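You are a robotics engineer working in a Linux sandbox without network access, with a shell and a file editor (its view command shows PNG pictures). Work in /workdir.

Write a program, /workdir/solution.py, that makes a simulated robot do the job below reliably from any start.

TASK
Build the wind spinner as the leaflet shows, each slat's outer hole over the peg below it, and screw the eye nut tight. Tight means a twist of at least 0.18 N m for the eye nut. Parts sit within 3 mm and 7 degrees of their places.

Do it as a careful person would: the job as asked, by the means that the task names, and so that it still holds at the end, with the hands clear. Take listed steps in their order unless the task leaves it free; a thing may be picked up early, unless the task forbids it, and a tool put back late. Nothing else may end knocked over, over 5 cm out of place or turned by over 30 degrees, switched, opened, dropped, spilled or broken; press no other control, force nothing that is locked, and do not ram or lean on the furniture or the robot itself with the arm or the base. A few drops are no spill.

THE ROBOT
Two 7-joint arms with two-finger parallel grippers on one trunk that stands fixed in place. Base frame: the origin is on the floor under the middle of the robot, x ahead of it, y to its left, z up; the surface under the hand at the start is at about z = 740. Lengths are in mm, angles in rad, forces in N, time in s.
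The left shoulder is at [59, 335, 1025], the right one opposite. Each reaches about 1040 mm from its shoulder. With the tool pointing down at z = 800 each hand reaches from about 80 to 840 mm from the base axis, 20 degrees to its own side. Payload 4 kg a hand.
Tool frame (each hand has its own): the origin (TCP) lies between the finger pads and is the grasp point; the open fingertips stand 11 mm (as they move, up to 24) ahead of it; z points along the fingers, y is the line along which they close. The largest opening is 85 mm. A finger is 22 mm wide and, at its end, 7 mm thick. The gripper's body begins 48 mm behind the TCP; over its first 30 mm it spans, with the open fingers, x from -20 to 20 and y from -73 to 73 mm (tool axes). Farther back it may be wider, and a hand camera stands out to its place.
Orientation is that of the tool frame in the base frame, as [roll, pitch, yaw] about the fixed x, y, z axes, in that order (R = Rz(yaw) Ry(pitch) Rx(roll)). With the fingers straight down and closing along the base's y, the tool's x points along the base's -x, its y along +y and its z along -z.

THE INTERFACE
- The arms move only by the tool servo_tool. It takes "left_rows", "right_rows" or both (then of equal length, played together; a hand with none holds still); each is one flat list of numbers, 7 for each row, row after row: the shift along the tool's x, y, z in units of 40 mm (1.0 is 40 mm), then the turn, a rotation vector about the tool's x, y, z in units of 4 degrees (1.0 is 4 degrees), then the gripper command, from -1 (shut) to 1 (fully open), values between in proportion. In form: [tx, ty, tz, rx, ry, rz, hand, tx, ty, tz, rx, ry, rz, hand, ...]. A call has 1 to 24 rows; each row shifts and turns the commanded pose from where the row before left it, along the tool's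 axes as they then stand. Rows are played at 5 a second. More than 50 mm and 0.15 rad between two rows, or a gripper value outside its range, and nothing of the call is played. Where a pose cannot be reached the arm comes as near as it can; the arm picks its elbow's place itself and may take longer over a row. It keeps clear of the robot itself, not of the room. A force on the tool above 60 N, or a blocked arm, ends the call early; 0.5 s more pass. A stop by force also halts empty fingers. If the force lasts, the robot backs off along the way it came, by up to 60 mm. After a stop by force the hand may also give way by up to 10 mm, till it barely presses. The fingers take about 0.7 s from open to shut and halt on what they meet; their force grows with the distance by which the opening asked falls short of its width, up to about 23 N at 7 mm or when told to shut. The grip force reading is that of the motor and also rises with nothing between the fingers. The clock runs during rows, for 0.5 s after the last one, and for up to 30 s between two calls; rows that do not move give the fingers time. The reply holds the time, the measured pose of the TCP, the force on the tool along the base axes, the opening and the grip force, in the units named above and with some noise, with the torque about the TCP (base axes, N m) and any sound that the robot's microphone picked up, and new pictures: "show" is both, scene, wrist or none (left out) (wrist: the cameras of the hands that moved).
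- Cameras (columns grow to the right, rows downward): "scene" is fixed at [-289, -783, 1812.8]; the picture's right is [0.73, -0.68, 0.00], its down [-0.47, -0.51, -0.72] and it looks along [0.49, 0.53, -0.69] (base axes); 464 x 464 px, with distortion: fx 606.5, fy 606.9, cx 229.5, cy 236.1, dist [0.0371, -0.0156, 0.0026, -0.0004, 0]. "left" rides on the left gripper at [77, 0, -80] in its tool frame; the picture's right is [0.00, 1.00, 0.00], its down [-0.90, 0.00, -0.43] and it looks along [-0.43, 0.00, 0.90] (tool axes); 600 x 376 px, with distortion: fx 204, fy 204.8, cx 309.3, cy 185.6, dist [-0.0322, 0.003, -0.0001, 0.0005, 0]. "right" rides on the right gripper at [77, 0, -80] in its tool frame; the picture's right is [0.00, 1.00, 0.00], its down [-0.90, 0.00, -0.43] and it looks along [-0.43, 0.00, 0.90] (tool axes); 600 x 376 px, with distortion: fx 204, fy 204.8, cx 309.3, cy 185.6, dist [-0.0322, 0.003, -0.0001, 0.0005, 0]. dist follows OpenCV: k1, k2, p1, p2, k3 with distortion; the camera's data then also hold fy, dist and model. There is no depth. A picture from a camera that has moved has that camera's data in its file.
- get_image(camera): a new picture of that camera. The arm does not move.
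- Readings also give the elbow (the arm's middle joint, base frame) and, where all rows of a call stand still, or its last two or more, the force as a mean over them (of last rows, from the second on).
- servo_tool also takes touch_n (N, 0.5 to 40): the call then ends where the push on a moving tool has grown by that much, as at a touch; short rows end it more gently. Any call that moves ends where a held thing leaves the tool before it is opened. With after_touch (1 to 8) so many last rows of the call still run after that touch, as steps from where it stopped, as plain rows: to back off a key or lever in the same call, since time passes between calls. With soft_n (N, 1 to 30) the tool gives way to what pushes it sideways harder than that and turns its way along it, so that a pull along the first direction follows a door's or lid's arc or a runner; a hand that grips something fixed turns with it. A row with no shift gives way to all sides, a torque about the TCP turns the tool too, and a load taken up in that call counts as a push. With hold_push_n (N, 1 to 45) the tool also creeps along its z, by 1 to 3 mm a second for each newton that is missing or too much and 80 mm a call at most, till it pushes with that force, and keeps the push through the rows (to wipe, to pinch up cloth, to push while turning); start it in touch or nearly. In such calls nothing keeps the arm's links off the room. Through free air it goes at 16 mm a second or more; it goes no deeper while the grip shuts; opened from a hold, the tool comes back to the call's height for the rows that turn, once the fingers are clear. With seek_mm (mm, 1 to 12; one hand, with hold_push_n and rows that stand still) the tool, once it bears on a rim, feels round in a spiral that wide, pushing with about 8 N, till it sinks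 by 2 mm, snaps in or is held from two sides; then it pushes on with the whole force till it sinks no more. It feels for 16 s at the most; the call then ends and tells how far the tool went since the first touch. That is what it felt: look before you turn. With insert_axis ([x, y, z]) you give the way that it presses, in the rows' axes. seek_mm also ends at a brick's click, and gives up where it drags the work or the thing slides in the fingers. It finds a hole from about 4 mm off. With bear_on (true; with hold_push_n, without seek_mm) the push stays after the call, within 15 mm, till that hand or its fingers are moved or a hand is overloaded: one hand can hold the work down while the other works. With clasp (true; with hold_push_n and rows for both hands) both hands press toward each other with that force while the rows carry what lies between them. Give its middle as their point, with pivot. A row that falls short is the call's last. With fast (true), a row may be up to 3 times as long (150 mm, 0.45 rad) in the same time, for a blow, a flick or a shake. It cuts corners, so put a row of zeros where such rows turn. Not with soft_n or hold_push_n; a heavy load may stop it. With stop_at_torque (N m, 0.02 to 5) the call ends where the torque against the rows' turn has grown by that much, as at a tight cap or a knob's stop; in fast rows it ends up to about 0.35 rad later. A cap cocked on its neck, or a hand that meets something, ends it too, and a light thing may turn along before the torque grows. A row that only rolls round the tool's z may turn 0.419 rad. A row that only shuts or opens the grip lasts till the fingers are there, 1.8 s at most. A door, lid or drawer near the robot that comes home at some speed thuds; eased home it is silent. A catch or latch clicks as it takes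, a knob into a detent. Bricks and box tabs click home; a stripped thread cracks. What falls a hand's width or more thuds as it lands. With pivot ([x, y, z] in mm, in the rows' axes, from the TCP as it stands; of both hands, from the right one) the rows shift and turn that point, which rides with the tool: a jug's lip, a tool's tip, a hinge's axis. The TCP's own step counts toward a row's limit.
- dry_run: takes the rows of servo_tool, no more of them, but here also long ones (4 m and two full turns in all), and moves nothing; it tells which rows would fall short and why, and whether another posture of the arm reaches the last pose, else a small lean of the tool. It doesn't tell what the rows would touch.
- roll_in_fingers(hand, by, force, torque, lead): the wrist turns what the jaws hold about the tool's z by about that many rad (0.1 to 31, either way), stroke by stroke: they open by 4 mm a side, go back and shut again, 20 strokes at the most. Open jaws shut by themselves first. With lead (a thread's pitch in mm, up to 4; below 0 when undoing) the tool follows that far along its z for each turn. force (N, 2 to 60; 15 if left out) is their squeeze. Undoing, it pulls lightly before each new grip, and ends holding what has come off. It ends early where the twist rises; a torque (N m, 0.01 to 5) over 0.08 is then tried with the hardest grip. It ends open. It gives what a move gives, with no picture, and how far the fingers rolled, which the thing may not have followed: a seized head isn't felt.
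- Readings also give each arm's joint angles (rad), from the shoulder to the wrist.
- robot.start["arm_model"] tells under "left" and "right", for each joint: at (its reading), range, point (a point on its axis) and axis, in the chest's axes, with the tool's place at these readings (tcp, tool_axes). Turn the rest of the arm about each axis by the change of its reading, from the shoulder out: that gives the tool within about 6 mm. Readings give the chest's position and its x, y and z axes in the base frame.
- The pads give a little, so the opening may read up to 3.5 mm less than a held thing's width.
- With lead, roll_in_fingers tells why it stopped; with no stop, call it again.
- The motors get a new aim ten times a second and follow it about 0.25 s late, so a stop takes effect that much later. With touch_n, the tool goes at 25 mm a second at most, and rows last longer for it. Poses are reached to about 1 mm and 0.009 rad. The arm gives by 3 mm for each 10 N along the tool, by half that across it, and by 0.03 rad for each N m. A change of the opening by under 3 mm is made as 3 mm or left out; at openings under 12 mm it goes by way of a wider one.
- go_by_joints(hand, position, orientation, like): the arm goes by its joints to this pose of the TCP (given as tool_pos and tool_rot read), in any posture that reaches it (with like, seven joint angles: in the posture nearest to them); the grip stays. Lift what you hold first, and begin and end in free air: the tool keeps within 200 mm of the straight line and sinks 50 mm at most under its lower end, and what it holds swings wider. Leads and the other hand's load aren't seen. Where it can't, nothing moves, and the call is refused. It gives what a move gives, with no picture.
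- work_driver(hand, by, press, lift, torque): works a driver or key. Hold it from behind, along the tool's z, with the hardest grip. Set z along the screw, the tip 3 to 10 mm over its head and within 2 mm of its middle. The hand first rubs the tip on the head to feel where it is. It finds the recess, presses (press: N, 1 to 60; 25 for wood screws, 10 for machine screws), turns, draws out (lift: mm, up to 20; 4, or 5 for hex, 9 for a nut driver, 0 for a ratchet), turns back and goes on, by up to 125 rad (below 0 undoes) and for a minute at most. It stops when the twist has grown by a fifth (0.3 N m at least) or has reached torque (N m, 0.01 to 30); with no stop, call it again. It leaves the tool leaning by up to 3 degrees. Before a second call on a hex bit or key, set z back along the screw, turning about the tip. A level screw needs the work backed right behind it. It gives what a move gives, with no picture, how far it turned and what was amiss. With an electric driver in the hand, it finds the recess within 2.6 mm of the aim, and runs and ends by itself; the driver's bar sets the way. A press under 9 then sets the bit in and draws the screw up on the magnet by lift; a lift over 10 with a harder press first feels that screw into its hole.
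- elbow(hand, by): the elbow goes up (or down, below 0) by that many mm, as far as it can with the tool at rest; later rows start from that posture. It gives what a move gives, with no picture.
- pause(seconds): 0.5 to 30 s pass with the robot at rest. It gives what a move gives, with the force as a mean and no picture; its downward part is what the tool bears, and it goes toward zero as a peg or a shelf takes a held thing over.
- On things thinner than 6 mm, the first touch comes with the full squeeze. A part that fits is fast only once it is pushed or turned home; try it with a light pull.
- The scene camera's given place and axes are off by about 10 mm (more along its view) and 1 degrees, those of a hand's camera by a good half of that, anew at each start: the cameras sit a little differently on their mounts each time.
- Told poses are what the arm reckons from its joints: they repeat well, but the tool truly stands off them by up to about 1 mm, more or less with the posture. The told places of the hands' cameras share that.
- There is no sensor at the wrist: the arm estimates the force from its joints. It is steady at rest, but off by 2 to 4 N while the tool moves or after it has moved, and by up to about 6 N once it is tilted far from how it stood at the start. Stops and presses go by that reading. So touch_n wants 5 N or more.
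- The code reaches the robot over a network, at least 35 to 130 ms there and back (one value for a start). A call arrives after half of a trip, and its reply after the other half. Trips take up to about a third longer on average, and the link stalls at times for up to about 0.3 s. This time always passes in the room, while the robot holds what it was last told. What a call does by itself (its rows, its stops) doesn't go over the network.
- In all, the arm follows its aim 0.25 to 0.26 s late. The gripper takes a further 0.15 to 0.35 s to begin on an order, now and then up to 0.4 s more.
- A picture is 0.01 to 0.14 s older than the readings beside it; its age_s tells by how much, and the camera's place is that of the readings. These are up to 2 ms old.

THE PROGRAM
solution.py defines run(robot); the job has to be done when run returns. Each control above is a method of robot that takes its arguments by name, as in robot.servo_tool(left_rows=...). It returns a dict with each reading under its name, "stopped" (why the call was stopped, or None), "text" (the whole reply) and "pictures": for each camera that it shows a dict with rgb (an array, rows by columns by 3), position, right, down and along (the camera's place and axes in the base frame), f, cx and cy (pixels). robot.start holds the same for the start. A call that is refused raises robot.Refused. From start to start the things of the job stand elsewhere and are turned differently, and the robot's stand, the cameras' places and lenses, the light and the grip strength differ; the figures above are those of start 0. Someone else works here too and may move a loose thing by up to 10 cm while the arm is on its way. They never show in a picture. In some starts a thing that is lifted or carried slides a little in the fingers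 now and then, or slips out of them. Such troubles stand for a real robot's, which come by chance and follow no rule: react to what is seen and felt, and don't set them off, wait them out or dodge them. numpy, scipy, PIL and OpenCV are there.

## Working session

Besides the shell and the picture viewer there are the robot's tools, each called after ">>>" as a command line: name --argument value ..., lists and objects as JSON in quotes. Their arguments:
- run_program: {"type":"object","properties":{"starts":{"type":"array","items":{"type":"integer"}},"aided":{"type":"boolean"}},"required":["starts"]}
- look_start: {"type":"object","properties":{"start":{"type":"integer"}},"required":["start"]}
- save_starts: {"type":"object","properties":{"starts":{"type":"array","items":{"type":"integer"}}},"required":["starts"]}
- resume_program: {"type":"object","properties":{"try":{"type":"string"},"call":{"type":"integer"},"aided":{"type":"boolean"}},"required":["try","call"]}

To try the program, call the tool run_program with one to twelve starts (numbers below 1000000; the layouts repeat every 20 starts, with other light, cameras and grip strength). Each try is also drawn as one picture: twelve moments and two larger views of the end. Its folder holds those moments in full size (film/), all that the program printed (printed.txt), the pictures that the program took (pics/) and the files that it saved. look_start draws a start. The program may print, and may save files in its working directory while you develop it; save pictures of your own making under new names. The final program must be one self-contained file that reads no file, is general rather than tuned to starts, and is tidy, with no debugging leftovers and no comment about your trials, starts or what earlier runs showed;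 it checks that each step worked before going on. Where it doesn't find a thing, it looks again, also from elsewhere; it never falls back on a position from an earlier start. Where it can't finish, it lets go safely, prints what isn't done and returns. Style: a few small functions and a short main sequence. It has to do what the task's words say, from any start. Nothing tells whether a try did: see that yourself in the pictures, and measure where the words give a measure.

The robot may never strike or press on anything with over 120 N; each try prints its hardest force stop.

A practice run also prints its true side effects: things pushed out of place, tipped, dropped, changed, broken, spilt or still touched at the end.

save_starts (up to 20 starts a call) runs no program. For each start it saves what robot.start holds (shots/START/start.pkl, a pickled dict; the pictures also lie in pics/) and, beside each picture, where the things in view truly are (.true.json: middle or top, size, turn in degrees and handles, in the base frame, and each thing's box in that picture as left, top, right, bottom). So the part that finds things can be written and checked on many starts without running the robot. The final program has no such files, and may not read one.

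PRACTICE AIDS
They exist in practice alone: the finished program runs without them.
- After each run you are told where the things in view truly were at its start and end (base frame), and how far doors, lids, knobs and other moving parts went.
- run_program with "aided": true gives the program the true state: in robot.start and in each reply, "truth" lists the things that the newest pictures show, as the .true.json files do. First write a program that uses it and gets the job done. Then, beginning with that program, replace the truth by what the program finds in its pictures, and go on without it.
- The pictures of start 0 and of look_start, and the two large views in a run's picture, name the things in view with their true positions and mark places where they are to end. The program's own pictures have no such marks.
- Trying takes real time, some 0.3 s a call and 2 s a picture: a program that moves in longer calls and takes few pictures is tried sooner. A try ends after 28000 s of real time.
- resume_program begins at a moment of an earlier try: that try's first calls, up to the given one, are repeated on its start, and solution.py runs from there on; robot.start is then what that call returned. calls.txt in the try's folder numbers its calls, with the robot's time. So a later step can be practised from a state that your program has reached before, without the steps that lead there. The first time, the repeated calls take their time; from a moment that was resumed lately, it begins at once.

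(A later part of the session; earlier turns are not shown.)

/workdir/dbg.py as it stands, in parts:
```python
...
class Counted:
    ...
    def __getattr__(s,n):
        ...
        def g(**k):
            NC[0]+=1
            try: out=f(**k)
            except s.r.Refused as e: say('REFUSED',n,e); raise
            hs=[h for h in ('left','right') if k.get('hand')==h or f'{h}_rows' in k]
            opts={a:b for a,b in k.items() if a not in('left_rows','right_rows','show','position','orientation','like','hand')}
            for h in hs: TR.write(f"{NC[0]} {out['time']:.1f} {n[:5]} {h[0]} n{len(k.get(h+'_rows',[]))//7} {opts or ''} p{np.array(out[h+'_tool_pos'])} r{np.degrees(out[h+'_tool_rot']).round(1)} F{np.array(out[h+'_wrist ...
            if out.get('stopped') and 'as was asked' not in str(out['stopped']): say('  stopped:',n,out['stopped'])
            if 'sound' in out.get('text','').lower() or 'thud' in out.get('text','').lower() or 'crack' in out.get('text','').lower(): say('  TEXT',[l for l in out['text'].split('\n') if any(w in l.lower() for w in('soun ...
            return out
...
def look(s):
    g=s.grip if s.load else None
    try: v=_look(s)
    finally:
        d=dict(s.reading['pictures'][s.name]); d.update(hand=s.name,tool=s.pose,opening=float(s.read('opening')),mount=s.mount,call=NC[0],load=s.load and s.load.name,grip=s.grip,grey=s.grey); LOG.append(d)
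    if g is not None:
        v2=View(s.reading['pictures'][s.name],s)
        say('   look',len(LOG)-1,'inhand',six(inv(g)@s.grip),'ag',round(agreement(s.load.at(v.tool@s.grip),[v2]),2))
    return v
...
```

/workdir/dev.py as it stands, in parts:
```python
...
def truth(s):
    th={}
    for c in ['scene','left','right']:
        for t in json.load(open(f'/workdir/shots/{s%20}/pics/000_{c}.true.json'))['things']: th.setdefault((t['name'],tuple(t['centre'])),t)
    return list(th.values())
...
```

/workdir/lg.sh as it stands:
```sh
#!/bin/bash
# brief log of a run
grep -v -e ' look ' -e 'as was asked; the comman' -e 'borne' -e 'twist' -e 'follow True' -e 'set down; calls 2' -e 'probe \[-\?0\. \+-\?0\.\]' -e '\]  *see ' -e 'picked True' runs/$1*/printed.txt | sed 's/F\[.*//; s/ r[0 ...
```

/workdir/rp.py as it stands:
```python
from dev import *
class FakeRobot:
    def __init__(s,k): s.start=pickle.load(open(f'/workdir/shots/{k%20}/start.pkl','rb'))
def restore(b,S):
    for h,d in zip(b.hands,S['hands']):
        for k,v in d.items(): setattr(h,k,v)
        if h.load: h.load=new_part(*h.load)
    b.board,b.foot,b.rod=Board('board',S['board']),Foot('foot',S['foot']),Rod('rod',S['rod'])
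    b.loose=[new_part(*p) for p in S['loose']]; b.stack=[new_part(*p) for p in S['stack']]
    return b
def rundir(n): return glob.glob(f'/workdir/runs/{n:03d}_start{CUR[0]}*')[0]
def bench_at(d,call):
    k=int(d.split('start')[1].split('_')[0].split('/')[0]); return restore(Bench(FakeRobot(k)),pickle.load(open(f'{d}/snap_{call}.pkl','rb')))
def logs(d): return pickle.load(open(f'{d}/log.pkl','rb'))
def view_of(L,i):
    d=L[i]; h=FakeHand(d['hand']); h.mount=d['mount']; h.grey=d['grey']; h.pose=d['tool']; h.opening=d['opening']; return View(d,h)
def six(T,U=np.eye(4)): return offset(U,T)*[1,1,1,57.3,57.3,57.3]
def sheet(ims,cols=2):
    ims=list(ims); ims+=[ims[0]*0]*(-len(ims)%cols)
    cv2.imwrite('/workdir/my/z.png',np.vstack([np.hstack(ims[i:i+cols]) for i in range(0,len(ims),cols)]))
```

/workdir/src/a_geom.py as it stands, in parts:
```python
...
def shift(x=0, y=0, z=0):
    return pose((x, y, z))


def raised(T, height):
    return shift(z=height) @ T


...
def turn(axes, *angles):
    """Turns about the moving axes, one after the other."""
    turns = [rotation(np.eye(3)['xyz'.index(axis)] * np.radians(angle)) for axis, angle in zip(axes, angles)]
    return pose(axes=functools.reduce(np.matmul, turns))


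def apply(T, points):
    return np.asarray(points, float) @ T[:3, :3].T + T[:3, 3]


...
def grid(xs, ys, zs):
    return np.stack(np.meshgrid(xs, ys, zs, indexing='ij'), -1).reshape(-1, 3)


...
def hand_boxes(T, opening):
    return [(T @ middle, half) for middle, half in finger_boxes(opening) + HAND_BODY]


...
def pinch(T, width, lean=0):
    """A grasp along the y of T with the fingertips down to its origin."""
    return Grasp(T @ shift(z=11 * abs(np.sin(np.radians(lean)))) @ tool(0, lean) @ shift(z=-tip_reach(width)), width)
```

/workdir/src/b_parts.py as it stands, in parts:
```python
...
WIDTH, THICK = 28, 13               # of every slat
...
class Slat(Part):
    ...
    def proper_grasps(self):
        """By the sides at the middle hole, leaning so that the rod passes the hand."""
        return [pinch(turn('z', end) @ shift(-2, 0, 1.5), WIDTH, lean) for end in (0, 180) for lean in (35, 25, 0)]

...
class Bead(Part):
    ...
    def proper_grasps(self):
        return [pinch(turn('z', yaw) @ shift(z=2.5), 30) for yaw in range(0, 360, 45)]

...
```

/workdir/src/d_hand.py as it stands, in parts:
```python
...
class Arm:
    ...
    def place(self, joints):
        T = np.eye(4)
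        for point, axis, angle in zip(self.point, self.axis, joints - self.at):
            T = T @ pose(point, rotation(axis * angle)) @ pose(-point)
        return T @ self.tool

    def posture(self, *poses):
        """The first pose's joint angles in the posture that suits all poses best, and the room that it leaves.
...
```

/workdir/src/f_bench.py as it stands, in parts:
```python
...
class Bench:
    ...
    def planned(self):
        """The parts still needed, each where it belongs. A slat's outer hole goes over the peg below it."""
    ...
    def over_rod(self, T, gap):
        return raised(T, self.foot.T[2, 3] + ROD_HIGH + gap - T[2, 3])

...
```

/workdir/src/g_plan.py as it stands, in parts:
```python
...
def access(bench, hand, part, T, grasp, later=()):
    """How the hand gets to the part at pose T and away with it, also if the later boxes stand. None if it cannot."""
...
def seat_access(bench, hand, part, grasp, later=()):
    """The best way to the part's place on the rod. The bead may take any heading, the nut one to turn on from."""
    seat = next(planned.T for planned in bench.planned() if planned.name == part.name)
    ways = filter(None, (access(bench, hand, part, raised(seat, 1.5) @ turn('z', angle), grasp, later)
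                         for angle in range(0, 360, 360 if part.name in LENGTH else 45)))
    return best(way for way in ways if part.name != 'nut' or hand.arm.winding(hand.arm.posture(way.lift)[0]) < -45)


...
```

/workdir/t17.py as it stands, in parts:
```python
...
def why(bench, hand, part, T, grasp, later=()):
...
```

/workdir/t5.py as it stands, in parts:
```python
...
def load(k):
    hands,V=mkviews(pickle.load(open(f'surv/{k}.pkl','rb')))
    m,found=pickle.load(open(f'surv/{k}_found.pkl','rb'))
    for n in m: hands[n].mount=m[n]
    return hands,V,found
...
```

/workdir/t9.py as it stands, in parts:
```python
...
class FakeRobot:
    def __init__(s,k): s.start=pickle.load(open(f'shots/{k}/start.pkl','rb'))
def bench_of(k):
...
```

View /workdir/runs/033_start53/film.png

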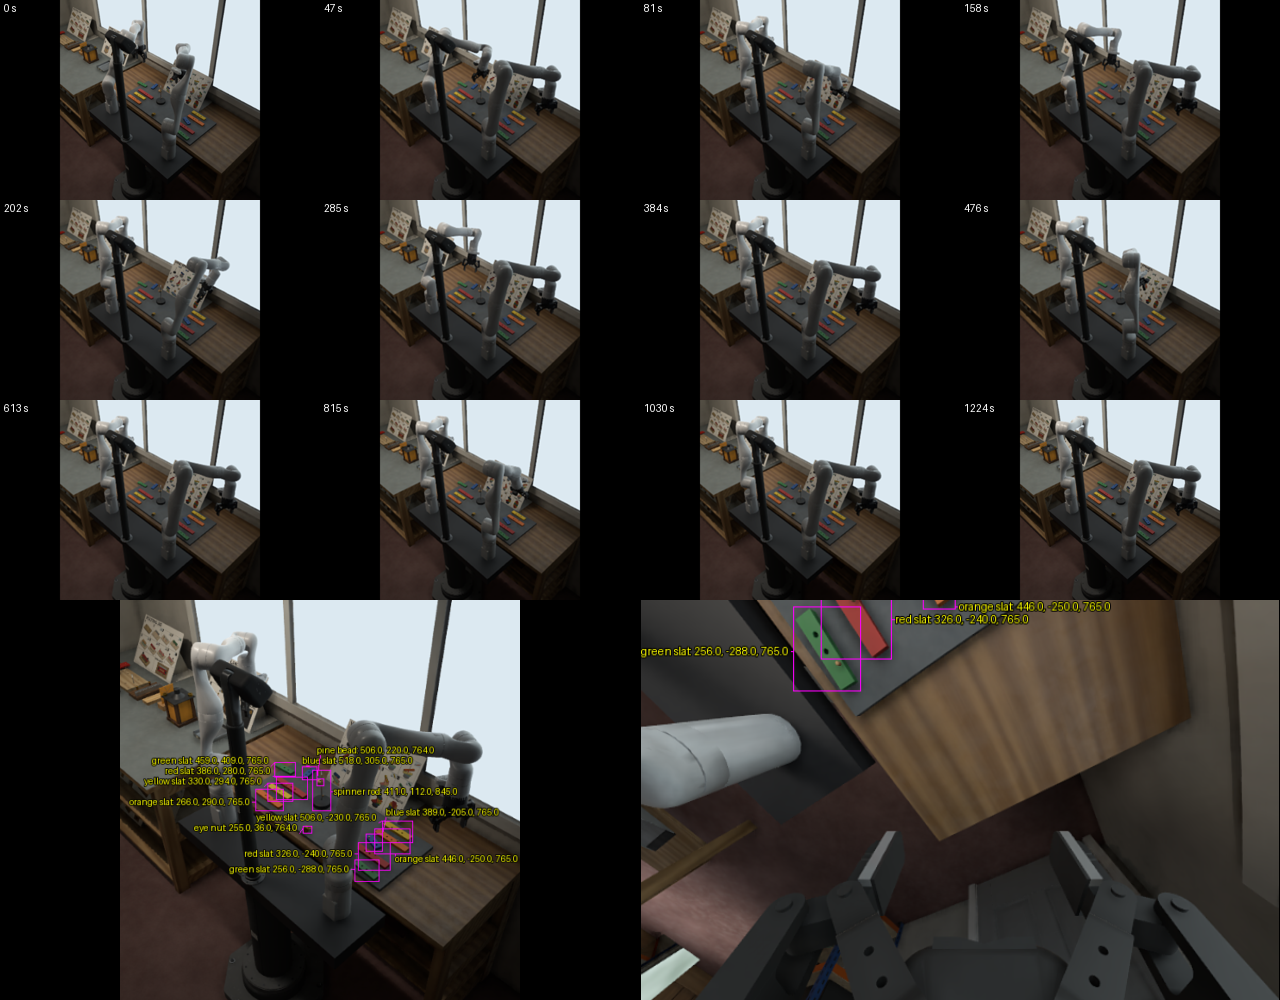

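```bash
cd /workdir; cat > t21.py <<'EOF'
from rp import *
b=bench_at('runs/033_start53',32); h=b.hands[0]
q=np.array([-0.02,0.94,0.,1.01,-0.08,1.64,-0.17])
T=h.arm.place(q); print(T, h.arm.links)
for M,half in hand_boxes(T,85):
    c=apply(M,grid(*[(-a,a) for a in half])); print(c.max(0))
print('wrist',apply(T,[0,0,-h.arm.links[2]]), b.board.T[:3,3])
ims=[]
for k in (13,0,1,2,6,12,16,19,3):
    S=pickle.load(open(f'shots/{k}/start.pkl','rb')); p=S['pictures']['scene']
    tr=[t for t in truth(k) if 'board' in t['name']][0]; bx,by=tr['centre'][:2]
    R=np.array([p['right'],p['down'],p['along']]); K=np.array([[p['f'],0,p['cx']],[0,p['fy'],p['cy']],[0,0,1]])
    def px(P): return cv2.projectPoints((np.array(P,float)-p['position'])@R.T,np.zeros(3),np.zeros(3),K,np.array(p['dist']))[0][:,0]
    im=cv2.resize((255*(p['rgb'][:,:,::-1]/255.)**0.6).astype(np.uint8),None,fx=1.4,fy=1.4)
    for dx,col in ((160,(0,255,0)),(310,(0,0,255)),(360,(255,0,0)),(410,(255,0,255))):
        pts=px([[bx+dx,y,740] for y in range(-700,901,100)])*1.4
        for a in pts: cv2.circle(im,tuple(a.astype(int)),2,col,-1)
    cv2.putText(im,f'{k} {bx}',(5,20),0,.7,(0,255,255),2); ims.append(im)
sheet(ims,3)
EOF
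python t21.py
```

```text
[[  0.88   0.2   -0.43 558.36]
 [  0.18  -0.98  -0.09 313.81]
 [ -0.44  -0.    -0.9  878.85]
 [  0.     0.     0.     1.  ]] [420.8  314.36 309.5 ]
[576.31 273.81 880.07]
[557.75 364.12 880.08]
[591.56 276.64 908.81]
[571.53 374.1  908.82]
[607.66 283.06 925.82]
[584.51 395.71 925.83]
[630.73 313.63 968.48]
[612.31 403.26 968.49]
[626.02 368.05 969.8 ]
[ 665.15  376.08 1023.5 ]
[ 767.48  403.66 1224.17]
[ 586.42  336.45 1009.46]
[703.61 361.48 961.13]
[ 719.27  394.71 1018.35]
wrist [ 691.67  341.17 1156.83] [386.5   19.79 754.02]
```

View /workdir/my/z.png

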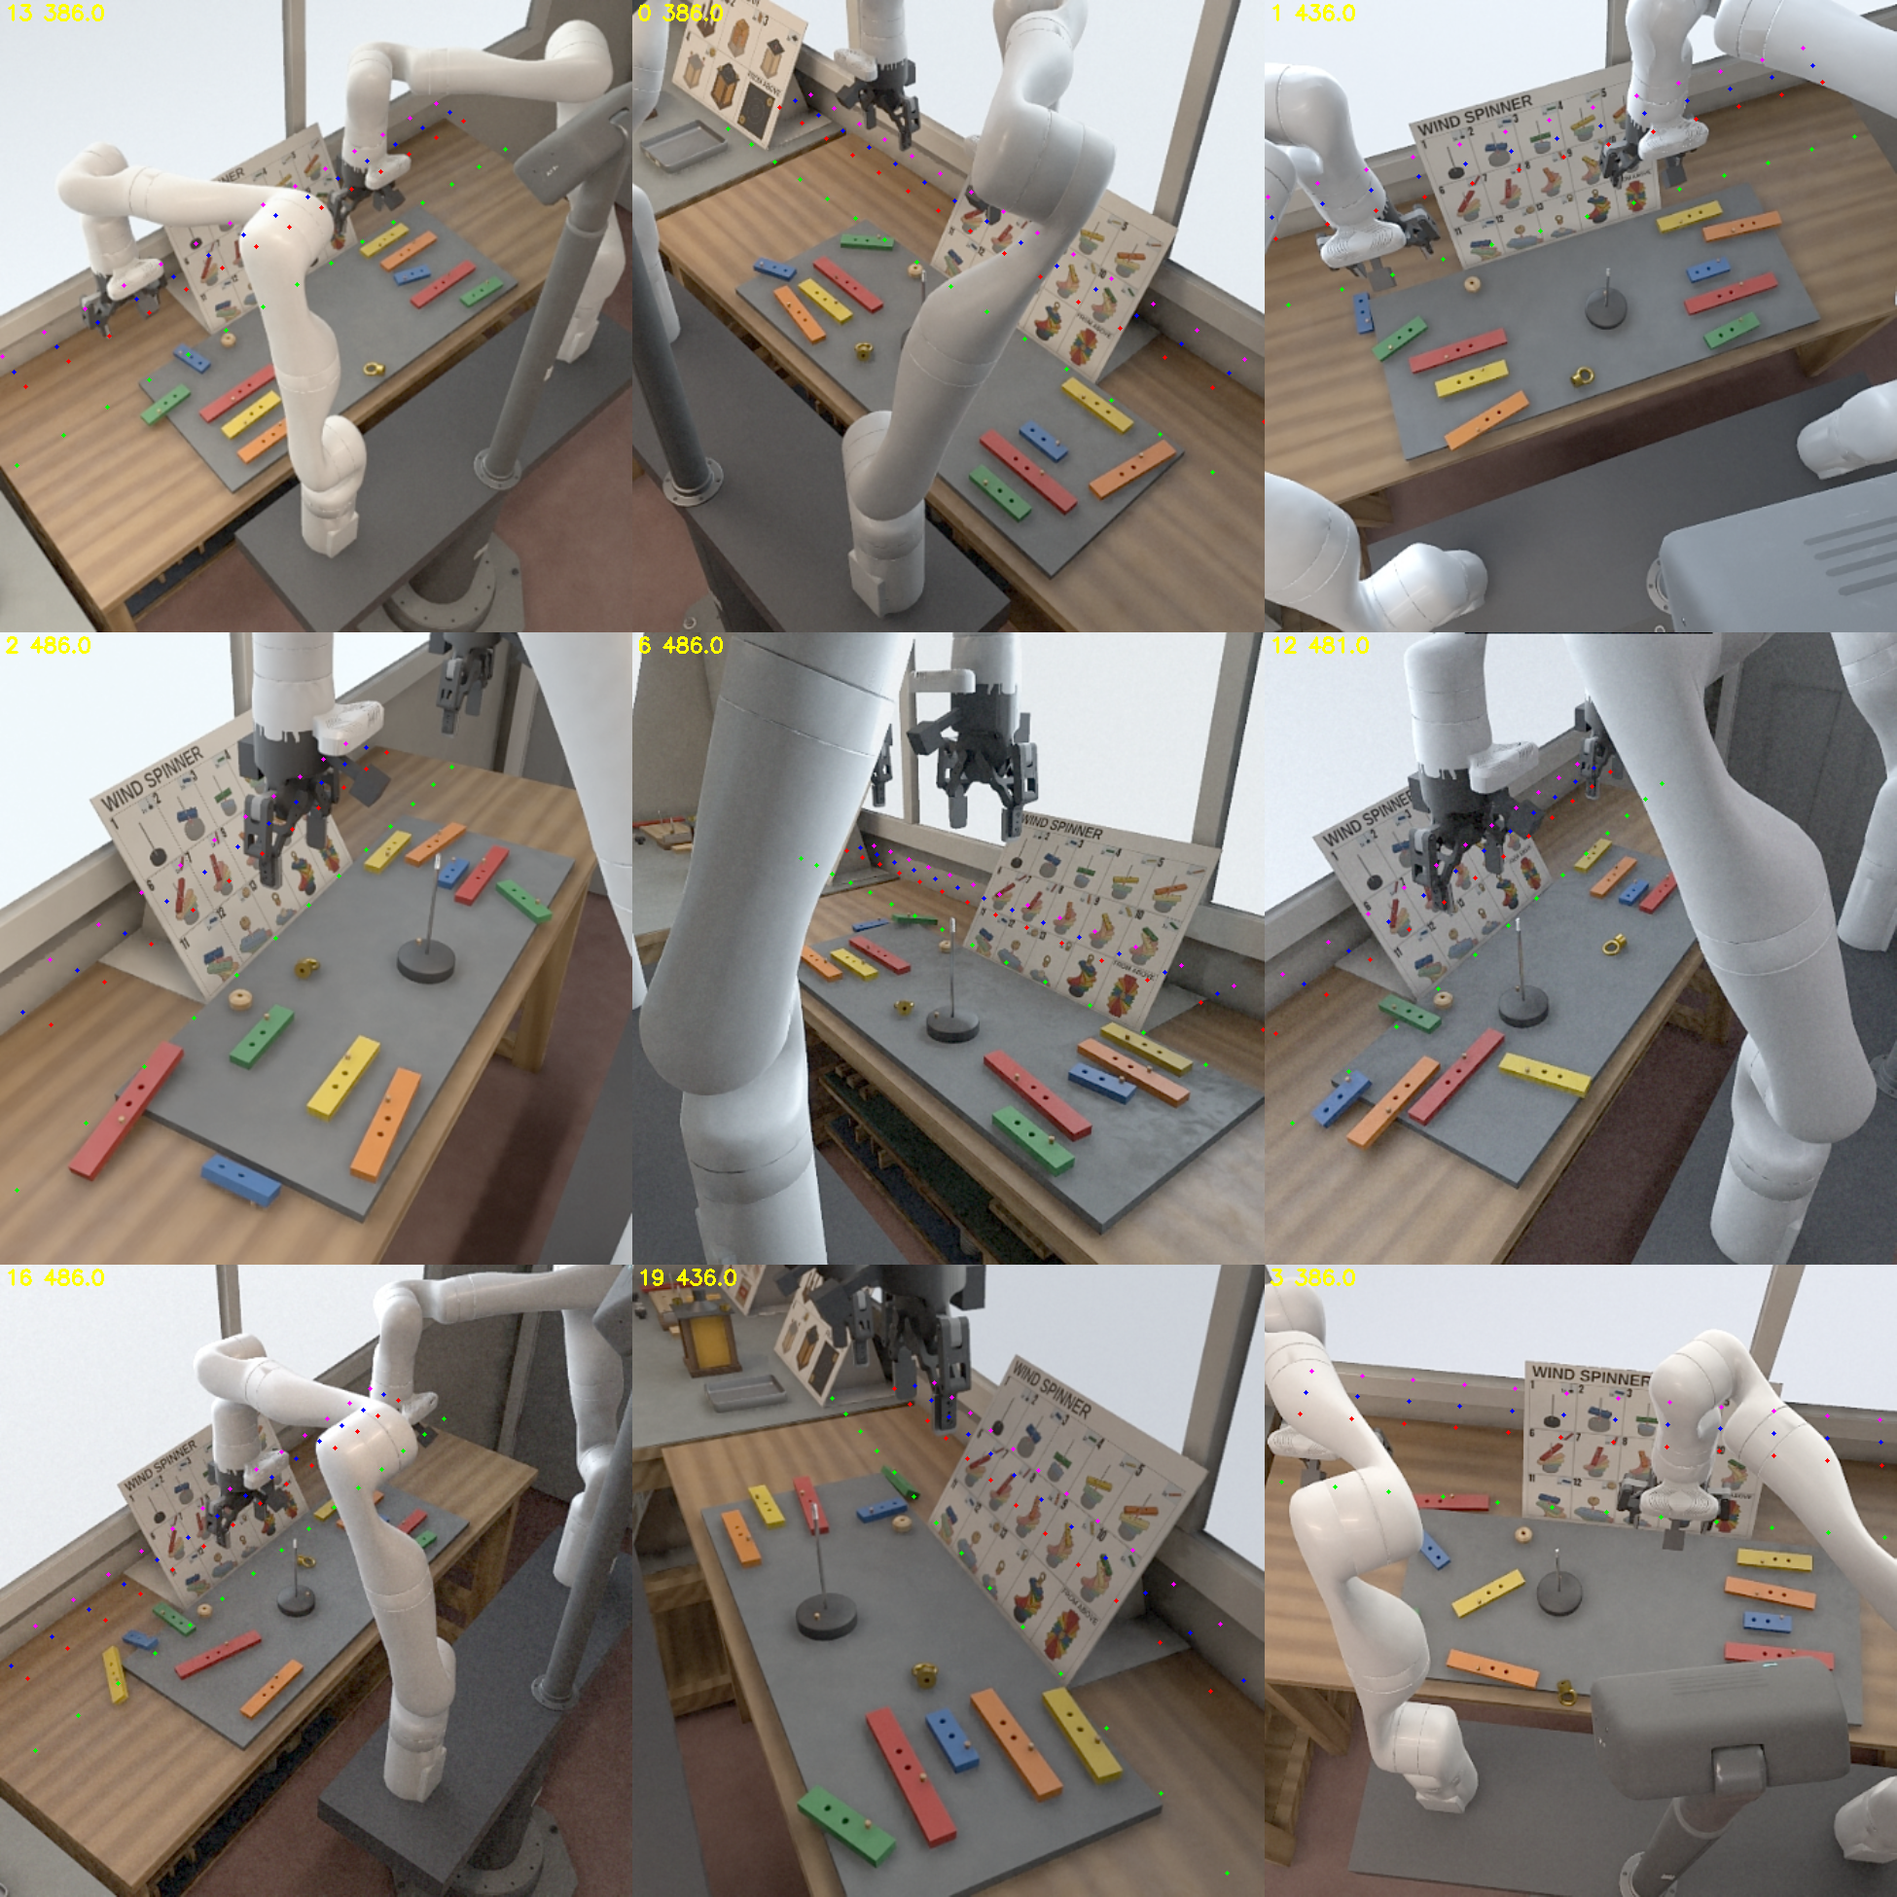

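```bash
cd /workdir; cat > t22.py <<'EOF'
from rp import *
ims=[]
for k in (13,12,16,2,1,17):
    S=pickle.load(open(f'shots/{k}/start.pkl','rb')); p=S['pictures']['scene']
    tr=[t for t in truth(k) if 'board' in t['name']][0]; bx,by=tr['centre'][:2]
    R=np.array([p['right'],p['down'],p['along']]); K=np.array([[p['f'],0,p['cx']],[0,p['fy'],p['cy']],[0,0,1]])
    def px(P): return cv2.projectPoints((np.array(P,float)-p['position'])@R.T,np.zeros(3),np.zeros(3),K,np.array(p['dist']))[0][:,0]
    im=cv2.resize((255*(p['rgb'][:,:,::-1]/255.)**0.5).astype(np.uint8),None,fx=1.4,fy=1.4)
    for dy,col in ((-400,(0,255,0)),(-700,(0,0,255)),(-800,(255,0,0)),(-900,(255,0,255))):
        pts=px([[bx+x,by+dy,740] for x in range(-200,351,50)])*1.4
        for a in pts: cv2.circle(im,tuple(a.astype(int)),2,col,-1)
    cv2.putText(im,f'{k} {bx} {by}',(5,20),0,.7,(0,0,255),2); ims.append(im)
sheet(ims,3)
print([(k,*[t for t in truth(k) if 'board' in t['name']][0]['centre'][:2]) for k in range(20)])
EOF
python t22.py
```

```text
[(0, 386.0, -80.0), (1, 436.0, -30.0), (2, 486.0, -30.0), (3, 386.0, 70.0), (4, 436.0, -30.0), (5, 486.0, -80.0), (6, 486.0, -80.0), (7, 436.0, 20.0), (8, 386.0, 70.0), (9, 486.0, -80.0), (10, 436.0, 70.0), (11, 380.0, 57.0), (12, 481.0, 24.0), (13, 386.0, 20.0), (14, 436.0, -30.0), (15, 386.0, -30.0), (16, 486.0, 70.0), (17, 428.0, -17.0), (18, 436.0, -80.0), (19, 436.0, 70.0)]
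```

View /workdir/my/z.png

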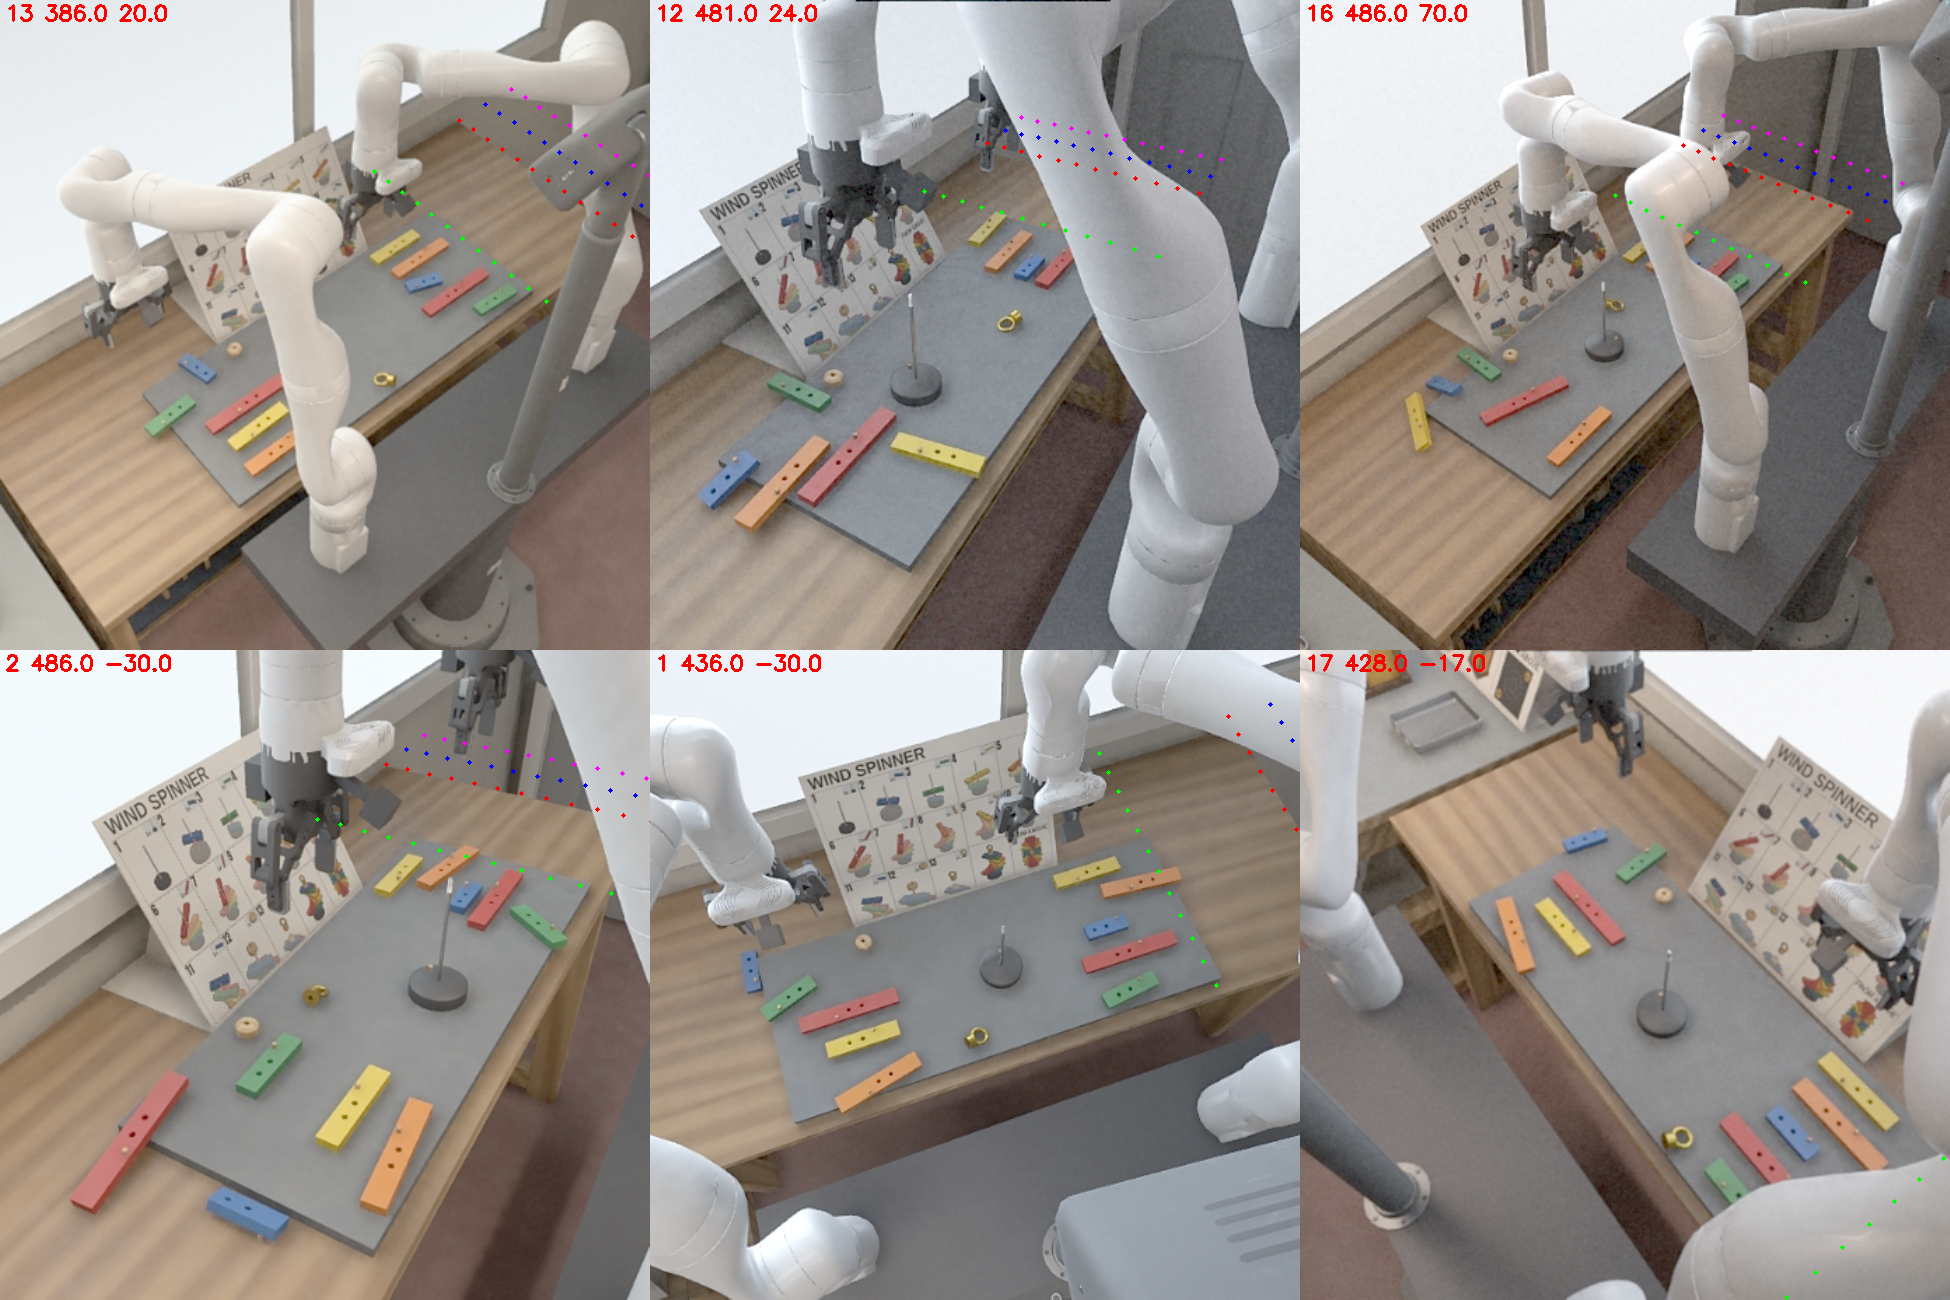

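```bash
cd /workdir; ./lg.sh 033_start52 200 | head -24; awk '$1>=466 && $1<=490' runs/033_start52/trace.txt | sed 's/ M\[[^]]*\]//; s/ F\[[^]]*\]//' | cut -c1-200; grep -n -B1 -A1 -i refus runs/033_start52/calls.txt | head; ./lg.sh 033_start59 200 | grep -v -e 'set down' | head -60
```

```text
[62 226s]    inspect False NOT STACKED
[62 226s] survey 12 of 12 foot [486.13 169.2  754.13] h-34.8 t0.0 ['blue [603.35 438.1  750.03] h79.7 t15.2', 'nut [425.43 -58.62 768.27] h154.8 t104.1']
[62 226s] == step 0 blue
[62 226s]   pick blue [603.35 438.1  750.03] h79.7 t15.2 left lean 0 w28 op44 r9.9
[73 276s]   lay down
[83 295s]   laid blue [362.73  64.3  754.13] h89.4 t0.0
[83 295s] == step 0 blue
[83 295s]   pick blue [362.73  64.3  754.13] h89.4 t0.0 right lean 35 w28 op44 r8.7
Trying again: the hand cannot bring the part to the rod.
[94 327s]   lay down
[103 342s]   laid blue [ 361.43 -134.55  754.14] h89.6 t0.0
[133 428s]    inspect False NOT STACKED
[133 428s]    inspect False NOT STACKED
[133 428s] survey 12 of 12 foot [486.11 169.24 754.14] h-35.3 t0.0 ['nut [425.29 -58.56 768.23] h155.3 t104.7']
[133 428s] == step 0 blue
[133 428s]   pick blue [ 362.05 -134.11  754.13] h89.7 t0.0 right lean 35 w28 op44 r8.6
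Trying again: the hand cannot bring the part to the rod.
[145 463s]   lay down
[154 477s]   laid blue [ 360.81 -134.57  754.14] h89.6 t0.0
[184 562s]    inspect False NOT STACKED
[184 562s]    inspect False NOT STACKED
[184 562s] survey 12 of 12 foot [486.07 169.11 754.13] h-34.6 t0.0 ['nut [425.35 -58.63 767.9 ] h155.2 t103.1']
[184 562s] == step 0 blue
[184 562s]   pick blue [ 361.77 -134.04  754.13] h89.8 t0.0 right lean 35 w28 op44 r7.1
466 1266.7 go_by r n0  p[ 400.1 -120.3  999.8] r[179.6 -19.9 -79.8] op84.7 gf0.0 q[ 0.79  0.39  0.03  1.58  0.28  1.38 -2.24] 
467 1267.5 servo r n1  p[ 400.1 -120.5 1000. ] r[179.6 -19.9 -79.8] op84.7 gf0.1 q[ 0.79  0.39  0.03  1.58  0.28  1.38 -2.24] 
468 1289.7 servo r n1  p[ 400.6 -119.8 1014.9] r[179.8 -20.  -79.9] op84.7 gf0.0 q[ 0.79  0.38  0.03  1.55  0.28  1.42 -2.23] 
469 1293.7 go_by r n0  p[ 361.7 -190.3 1015.1] r[179.9  34.9 -90.4] op84.7 gf0.1 q[-0.04  0.1   0.09  2.06 -0.67  1.17 -1.11] 
470 1294.5 servo r n1  p[ 362.1 -190.1  989.8] r[179.8  35.  -90.4] op84.7 gf0.1 q[-0.12  0.14  0.01  2.11 -0.69  1.09 -1.05] 
471 1296.0 servo r n4  p[ 361.6 -190.1  838.6] r[179.8  34.9 -90.4] op84.7 gf0.0 q[-0.18  0.52 -0.07  2.31 -1.03  0.68 -0.52] 
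472 1296.9 servo r n1  p[ 361.7 -190.   838.7] r[179.9  34.9 -90.4] op84.7 gf0.1 q[-0.18  0.52 -0.07  2.31 -1.03  0.68 -0.52] 
473 1298.3 servo r n1  p[ 361.7 -190.   838.8] r[179.9  34.9 -90.4] op44.1 gf0.3 q[-0.18  0.52 -0.07  2.31 -1.03  0.68 -0.52] 
474 1299.2 servo r n1  p[ 360.8 -166.7  806.5] r[179.7  34.9 -90.4] op44.1 gf0.1 q[-0.19  0.63 -0.18  2.33 -1.2   0.54 -0.39] 
475 1301.0 servo r n6 {'touch_n': 9} p[ 360.9 -149.6  781.5] r[179.8  34.9 -90.4] op44.1 gf0.0 q[-0.18  0.72 -0.25  2.34 -1.38  0.45 -0.23] 
476 1302.8 servo r n1  p[ 361.2 -149.9  781.5] r[179.8  34.9 -90.8] op28.0 gf27.1 q[-0.18  0.72 -0.25  2.34 -1.39  0.45 -0.22] 
477 1305.0 servo r n1 {'touch_n': 15} p[ 361.  -150.2  822.2] r[179.8  34.9 -90.7] op28.0 gf26.8 q[-0.06  0.56 -0.09  2.33 -1.23  0.6  -0.44] 
478 1306.4 servo r n4  p[ 360.5 -190.5  989.7] r[179.8  34.8 -90.8] op28.0 gf26.9 q[ 0.01  0.13  0.15  2.12 -0.71  1.1  -1.04] 
479 1307.5 servo r n2  p[ 361.4 -189.7 1035.3] r[179.8  34.8 -90.7] op28.0 gf26.8 q[ 0.02  0.07  0.15  2.02 -0.66  1.23 -1.16] 
481 1311.1 go_by r n0  p[ 462.2 -131.5 1030.3] r[-172.     9.8    1.9] op28.0 gf26.5 q[ 0.38  0.43  0.08  1.38 -0.21  1.46 -0.25] 
482 1314.5 go_by r n0  p[ 536.3   18.5 1031.2] r[171.6  12.6  79.3] op28.0 gf27.3 q[0.77 0.79 0.04 0.75 0.22 1.69 0.67] 
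484 1315.6 servo l n2  p[ 380.   519.8 1130.2] r[-179.9    0.   -60.1] op85.0 gf0.1 q[-0.52  0.13  0.03  1.44 -0.    1.56  1.59] 
485 1317.7 go_by l n0  p[ 380.5  520.4 1060. ] r[179.9   0.  -60.2] op85.0 gf0.1 q[-0.52  0.16  0.03  1.64 -0.    1.34  1.59] 
487 1320.3 go_by r n0  p[ 496.5  -92.1 1019. ] r[-175.9    6.3   29.7] op28.0 gf27.4 q[ 0.47  0.56  0.03  1.19 -0.08  1.51  0.08] 
488 1322.8 go_by r n0  p[ 426.7 -158.6 1018. ] r[-167.4   18.2  -25.4] op28.0 gf27.1 q[ 0.17  0.33  0.02  1.62 -0.38  1.34 -0.52] 
489 1325.4 go_by r n0  p[ 360.8 -191.1 1015. ] r[179.8  35.1 -90.7] op28.0 gf27.0 q[-0.04  0.1   0.1   2.07 -0.68  1.17 -1.11] 
490 1326.2 servo r n1  p[ 360.5 -191.1  990.2] r[179.8  35.1 -90.7] op28.0 gf26.4 q[-0.13  0.14  0.01  2.12 -0.7   1.09 -1.05] 
[31 92s] survey 12 of 12 foot [376.16  91.78 753.94] h-134.0 t0.0 ['green [609.69 422.74 745.57] h-86.5 t31.3', 'nut [444.72 -81.61 768.17] h159.0 t103.2']
[31 92s] == step 0 blue
[31 92s]   pick blue [ 435.27 -170.42  753.93] h89.9 t0.0 right lean 35 w28 op44 r9.3
[48 154s]    on rod; probe [ 0. -0.] r p[366.6  81.9 952.2] 
[57 170s] == step 1 green
[57 170s]   pick green [ 296.27 -225.63  753.94] h117.5 t0.0 right lean 35 w28 op44 r9.1
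[76 211s]    on rod; probe [ 0. -0.] r p[369.7  77.2 954.8] 
[84 225s] == step 2 yellow
[84 225s]   pick yellow [374.31 418.61 753.93] h-89.5 t0.0 left lean 35 w28 op44 r10.0
[111 282s] == step 3 orange
[111 282s]   pick orange [315.28 338.76 753.93] h90.0 t0.0 left lean 35 w28 op44 r9.1
[135 323s] == step 4 red
[135 323s]   pick red [ 375.33 -190.48  753.94] h90.0 t0.0 right lean 25 w28 op44 r9.1
[147 353s] REFUSED go_by_joints it found no way there; nothing moved
[164 383s] == step 5 red
[164 383s]   pick red [442.31 396.78 753.93] h-96.4 t0.0 left lean 25 w28 op44 r9.9
[182 422s]    on rod; probe [ 0. -0.] l p[386.3  85.7 952.2] 
[190 434s] == step 6 orange
[190 434s]   pick orange [ 495.34 -200.48  753.94] h90.0 t0.0 right lean 25 w28 op44 r9.2
[216 489s] == step 7 yellow
[216 489s]   pick yellow [ 567.52 -220.44  753.94] h85.3 t0.0 right lean 0 w28 op44 r9.4
[224 508s]   stopped: servo_tool stopped in row 1 (right hand): the held thing left the tool; the commanded pose is now the measured one
Trying again: the yellow part does not come up.
[259 603s]    inspect False NOT STACKED
[259 603s] survey 5 of 5 foot [376.77  89.05 753.94] h-133.8 t0.0 ['green [614.76 423.12 738.93] h-90.0 t0.0', 'nut [444.46 -81.62 768.33] h158.0 t103.2']
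[259 603s] == step 7 yellow
[259 603s]   pick yellow [ 565.8  -219.9   753.94] h84.4 t0.0 right lean 0 w28 op44 r9.5
[274 635s]    on rod; probe [ 0. -0.] r p[377.6  92.  949.1] 
[282 646s] == step 8 green
[282 646s]   pick green [614.76 423.12 738.93] h-90.0 t0.0 left lean 0 w6 op22 r6.3
[293 682s]   lay down
[303 698s]   laid green [435.26 227.68 753.93] h-134.8 t0.0
[303 698s] == step 8 green
[303 698s]   pick green [435.26 227.68 753.93] h-134.8 t0.0 left lean 0 w28 op44 r9.8
[326 742s] == step 9 blue
[326 742s]   pick blue [543.14 328.15 753.93] h7.1 t0.0 left lean 0 w28 op44 r10.1
[349 784s] == step 10 bead
[349 784s]   pick bead [555.39 269.12 753.93] h0.0 t0.0 left lean 0 w30 op46 r10.0
[376 828s] == step 11 nut
[376 828s]   pick nut [444.46 -81.62 768.33] h158.0 t103.2 right lean 90 w23.5 op39.5 r6.0
[385 852s]   stopped: servo_tool stopped in row 1 (right hand): the held thing left the tool; the commanded pose is now the measured one
Trying again: the nut part does not come up.
[420 949s]    inspect False NOT STACKED
[420 949s] survey 1 of 1 foot [375.72  88.57 753.94] h-134.2 t0.0 ['nut [453.91 -84.91 767.37] h166.8 t99.4']
[420 949s] == step 11 nut
Trying again: no hand can get at the nut part.
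[452 1045s]    inspect False NOT STACKED
[452 1045s] survey 1 of 1 foot [375.76  88.57 753.94] h-134.2 t0.0 ['nut [453.91 -85.02 768.04] h166.1 t101.1']
[452 1045s] == step 11 nut
Trying again: no hand can get at the nut part.
[484 1141s]    inspect False NOT STACKED
[484 1141s] survey 1 of 1 foot [375.77  88.46 753.94] h-134.2 t0.0 ['nut [453.85 -84.89 767.77] h166.3 t100.0']
[484 1141s] == step 11 nut
Trying again: no hand can get at the nut part.
[516 1236s]    inspect False NOT STACKED
[516 1236s] survey 1 of 1 foot [375.7   88.48 753.94] h-134.2 t0.0 ['nut [453.98 -84.97 767.6 ] h167.5 t99.2']
[516 1236s] == step 11 nut
Trying again: no hand can get at the nut part.
[548 1330s]    inspect False NOT STACKED
[548 1330s] survey 1 of 1 foot [375.69  88.62 753.94] h-134.2 t0.0 ['nut [454.1  -84.96 767.47] h167.3 t98.8']
```

```bash
cd /workdir; ls runs/033_start52/snap* | head -30 | tr '\n' ' '; cat > t23.py <<'EOF'
from t17 import *
b=bench_at('runs/033_start52',467)
p=next(p for p in b.loose if p.name=='blue'); seat=b.planned()[0].T
print(seat)
for h in b.hands:
  for end in (0,180):
    for lean in (30,35,45):
      g=pinch(turn('z', end) @ shift(-2, 0, 1.5), WIDTH, lean)
      w=access(b,h,p,raised(seat,1.5),g)
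      at=raised(seat,1.5)@g.pose; lift=b.over_rod(seat,25)@g.pose
      print(h.name,end,lean,w and round(w.rating,1),why(b,h,p,raised(seat,1.5),g)[0],at[:3,2], h.arm.posture(at), h.arm.posture(lift))
h=b.hands[1]
w=seat_access(b,h,p,p.proper_grasps()[0]) or seat_access(b,h,p,p.proper_grasps()[3])
for y in (70,45,20,0,-20,-45,-70):
    T=w.lift@shift(y=y); print(y,T[:3,3],h.arm.posture(T),h.arm.posture(raised(T,1035-T[2,3])))
print(h.arm.range)
EOF
python t23.py; sed -n '/^480/p;/^483/p' runs/033_start52/calls.txt | cut -c1-400
```

```text
runs/033_start52/snap_133.pkl runs/033_start52/snap_184.pkl runs/033_start52/snap_244.pkl runs/033_start52/snap_304.pkl runs/033_start52/snap_356.pkl runs/033_start52/snap_416.pkl runs/033_start52/snap_467.pkl runs/033_start52/snap_527.pkl runs/033_start52/snap_588.pkl runs/033_start52/snap_62.pkl runs/033_start52/snap_83.pkl [[  0.82   0.57   0.   486.04]
 [ -0.57   0.82   0.   169.1 ]
 [ -0.    -0.     1.   776.13]
 [  0.     0.     0.     1.  ]]
left 0 30 4.0 room 0.63 [ 0.41 -0.29 -0.87] (array([ 0.66,  0.64,  0.6 ,  2.36, -2.07,  0.6 , -0.78]), np.float64(1.0)) (array([ 0.22,  0.1 , -0.  ,  2.11, -0.43,  0.47, -2.42]), np.float64(1.0))
left 0 35 None room -0.62 [ 0.47 -0.33 -0.82] (array([ 0.19,  0.6 , -0.  ,  2.43, -2.65,  0.52, -0.09]), np.float64(0.21973821578214014)) (array([ 0.19,  0.08, -0.  ,  2.2 , -0.7 ,  0.37, -2.13]), np.float64(1.0))
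left 0 45 None room -2.94 [ 0.58 -0.4  -0.71] (array([ 0.11,  0.75, -0.  ,  2.57, -2.71,  0.94,  0.1 ]), np.float64(-1.462520792905985)) (array([ 0.11,  0.07, -0.  ,  2.37, -1.64,  0.35, -1.13]), np.float64(0.9665579476082939))
left 180 30 3.4 room 0.08 [-0.41  0.29 -0.87] (array([ 0.43,  1.02, -0.  ,  1.14,  0.09,  1.51,  0.15]), np.float64(1.0)) (array([ 0.43,  0.83, -0.  ,  0.91,  0.1 ,  1.91,  0.19]), np.float64(0.08096836079600855))
left 180 35 None room -0.95 [-0.47  0.33 -0.82] (array([ 0.43,  1.09, -0.  ,  1.01,  0.1 ,  1.64,  0.15]), np.float64(1.0)) (array([ 0.43,  0.91, -0.  ,  0.79,  0.11,  2.04,  0.19]), np.float64(-0.9527397397875698))
left 180 45 None room -1.00 [-0.58  0.4  -0.71] (array([ 0.45,  1.27, -0.  ,  0.72,  0.12,  1.93,  0.16]), np.float64(-0.0460242097027358)) (array([ 0.45,  1.1 , -0.  ,  0.52,  0.15,  2.3 ,  0.22]), np.float64(-3.159360097223358))
right 0 30 3.6 room 1.00 [ 0.41 -0.29 -0.87] (array([ 1.12,  1.11, -0.  ,  0.9 ,  0.54,  1.26,  1.21]), np.float64(1.0)) (array([ 1.12,  0.97, -0.  ,  0.63,  0.52,  1.63,  1.42]), np.float64(1.0))
right 0 35 4.1 room 1.00 [ 0.47 -0.33 -0.82] (array([ 1.16,  1.15, -0.  ,  0.88,  0.62,  1.3 ,  1.15]), np.float64(1.0)) (array([ 1.16,  0.99, -0.  ,  0.64,  0.6 ,  1.64,  1.38]), np.float64(1.0))
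right 0 45 4.0 room 0.90 [ 0.58 -0.4  -0.71] (array([ 1.22,  1.23, -0.  ,  0.82,  0.77,  1.41,  1.06]), np.float64(1.0)) (array([ 1.22,  1.04, -0.  ,  0.64,  0.76,  1.67,  1.31]), np.float64(1.0))
right 180 30 None room -2.28 [-0.41  0.29 -0.87] (array([ 0.62,  1.22, -0.  ,  0.67, -0.49,  1.46, -1.12]), np.float64(1.0)) (array([ 0.62,  1.15, -0.  ,  0.23, -0.52,  1.9 , -1.36]), np.float64(-2.2757540763219075))
right 180 35 None room -3.79 [-0.47  0.33 -0.82] (array([ 0.59,  1.27, -0.  ,  0.6 , -0.56,  1.53, -1.1 ]), np.float64(1.0)) (array([ 0.59,  1.23, -0.  ,  0.11, -0.62,  1.98, -1.39]), np.float64(-3.7875397346823005))
right 180 45 None room -1.00 [-0.58  0.4  -0.71] (array([ 0.53,  1.4 , -0.  ,  0.42, -0.7 ,  1.69, -1.09]), np.float64(0.030383938919064102)) (None, -1)
70 [512.91 235.68 985.88] (None, -1) (None, -1)
45 [498.64 215.15 985.88] (None, -1) (None, -1)
20 [484.36 194.63 985.88] (array([ 1.15,  1.08, -0.  ,  0.44,  0.61,  1.72,  1.44]), np.float64(0.3060477170059406)) (array([ 1.15,  1.16, -0.  ,  0.11,  0.64,  1.93,  1.6 ]), np.float64(-3.79397661179718))
0 [472.94 178.21 985.88] (array([ 1.16,  0.99, -0.  ,  0.64,  0.6 ,  1.64,  1.38]), np.float64(1.0)) (array([ 1.16,  1.  , -0.  ,  0.47,  0.61,  1.77,  1.47]), np.float64(0.6323283878483286))
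-20 [461.52 161.79 985.88] (array([ 1.16,  0.92, -0.  ,  0.78,  0.6 ,  1.58,  1.33]), np.float64(1.0)) (array([ 1.16,  0.91, -0.  ,  0.65,  0.6 ,  1.7 ,  1.41]), np.float64(1.0))
-45 [447.25 141.27 985.88] (array([ 1.17,  0.84, -0.  ,  0.94,  0.6 ,  1.52,  1.28]), np.float64(1.0)) (array([ 1.17,  0.82, -0.  ,  0.82,  0.6 ,  1.63,  1.36]), np.float64(1.0))
-70 [432.97 120.74 985.88] (array([ 1.18,  0.78, -0.  ,  1.07,  0.6 ,  1.47,  1.24]), np.float64(1.0)) (array([ 1.18,  0.75, -0.  ,  0.97,  0.59,  1.58,  1.31]), np.float64(1.0))
[[-3.05  3.05]
 [-2.2   2.2 ]
 [-3.05  3.05]
 [ 0.33  2.53]
 [-3.05  3.05]
 [-2.04  2.04]
 [-3.05  3.05]]
480 1331.5 s servo_tool
483 1335.6 s servo_tool
```

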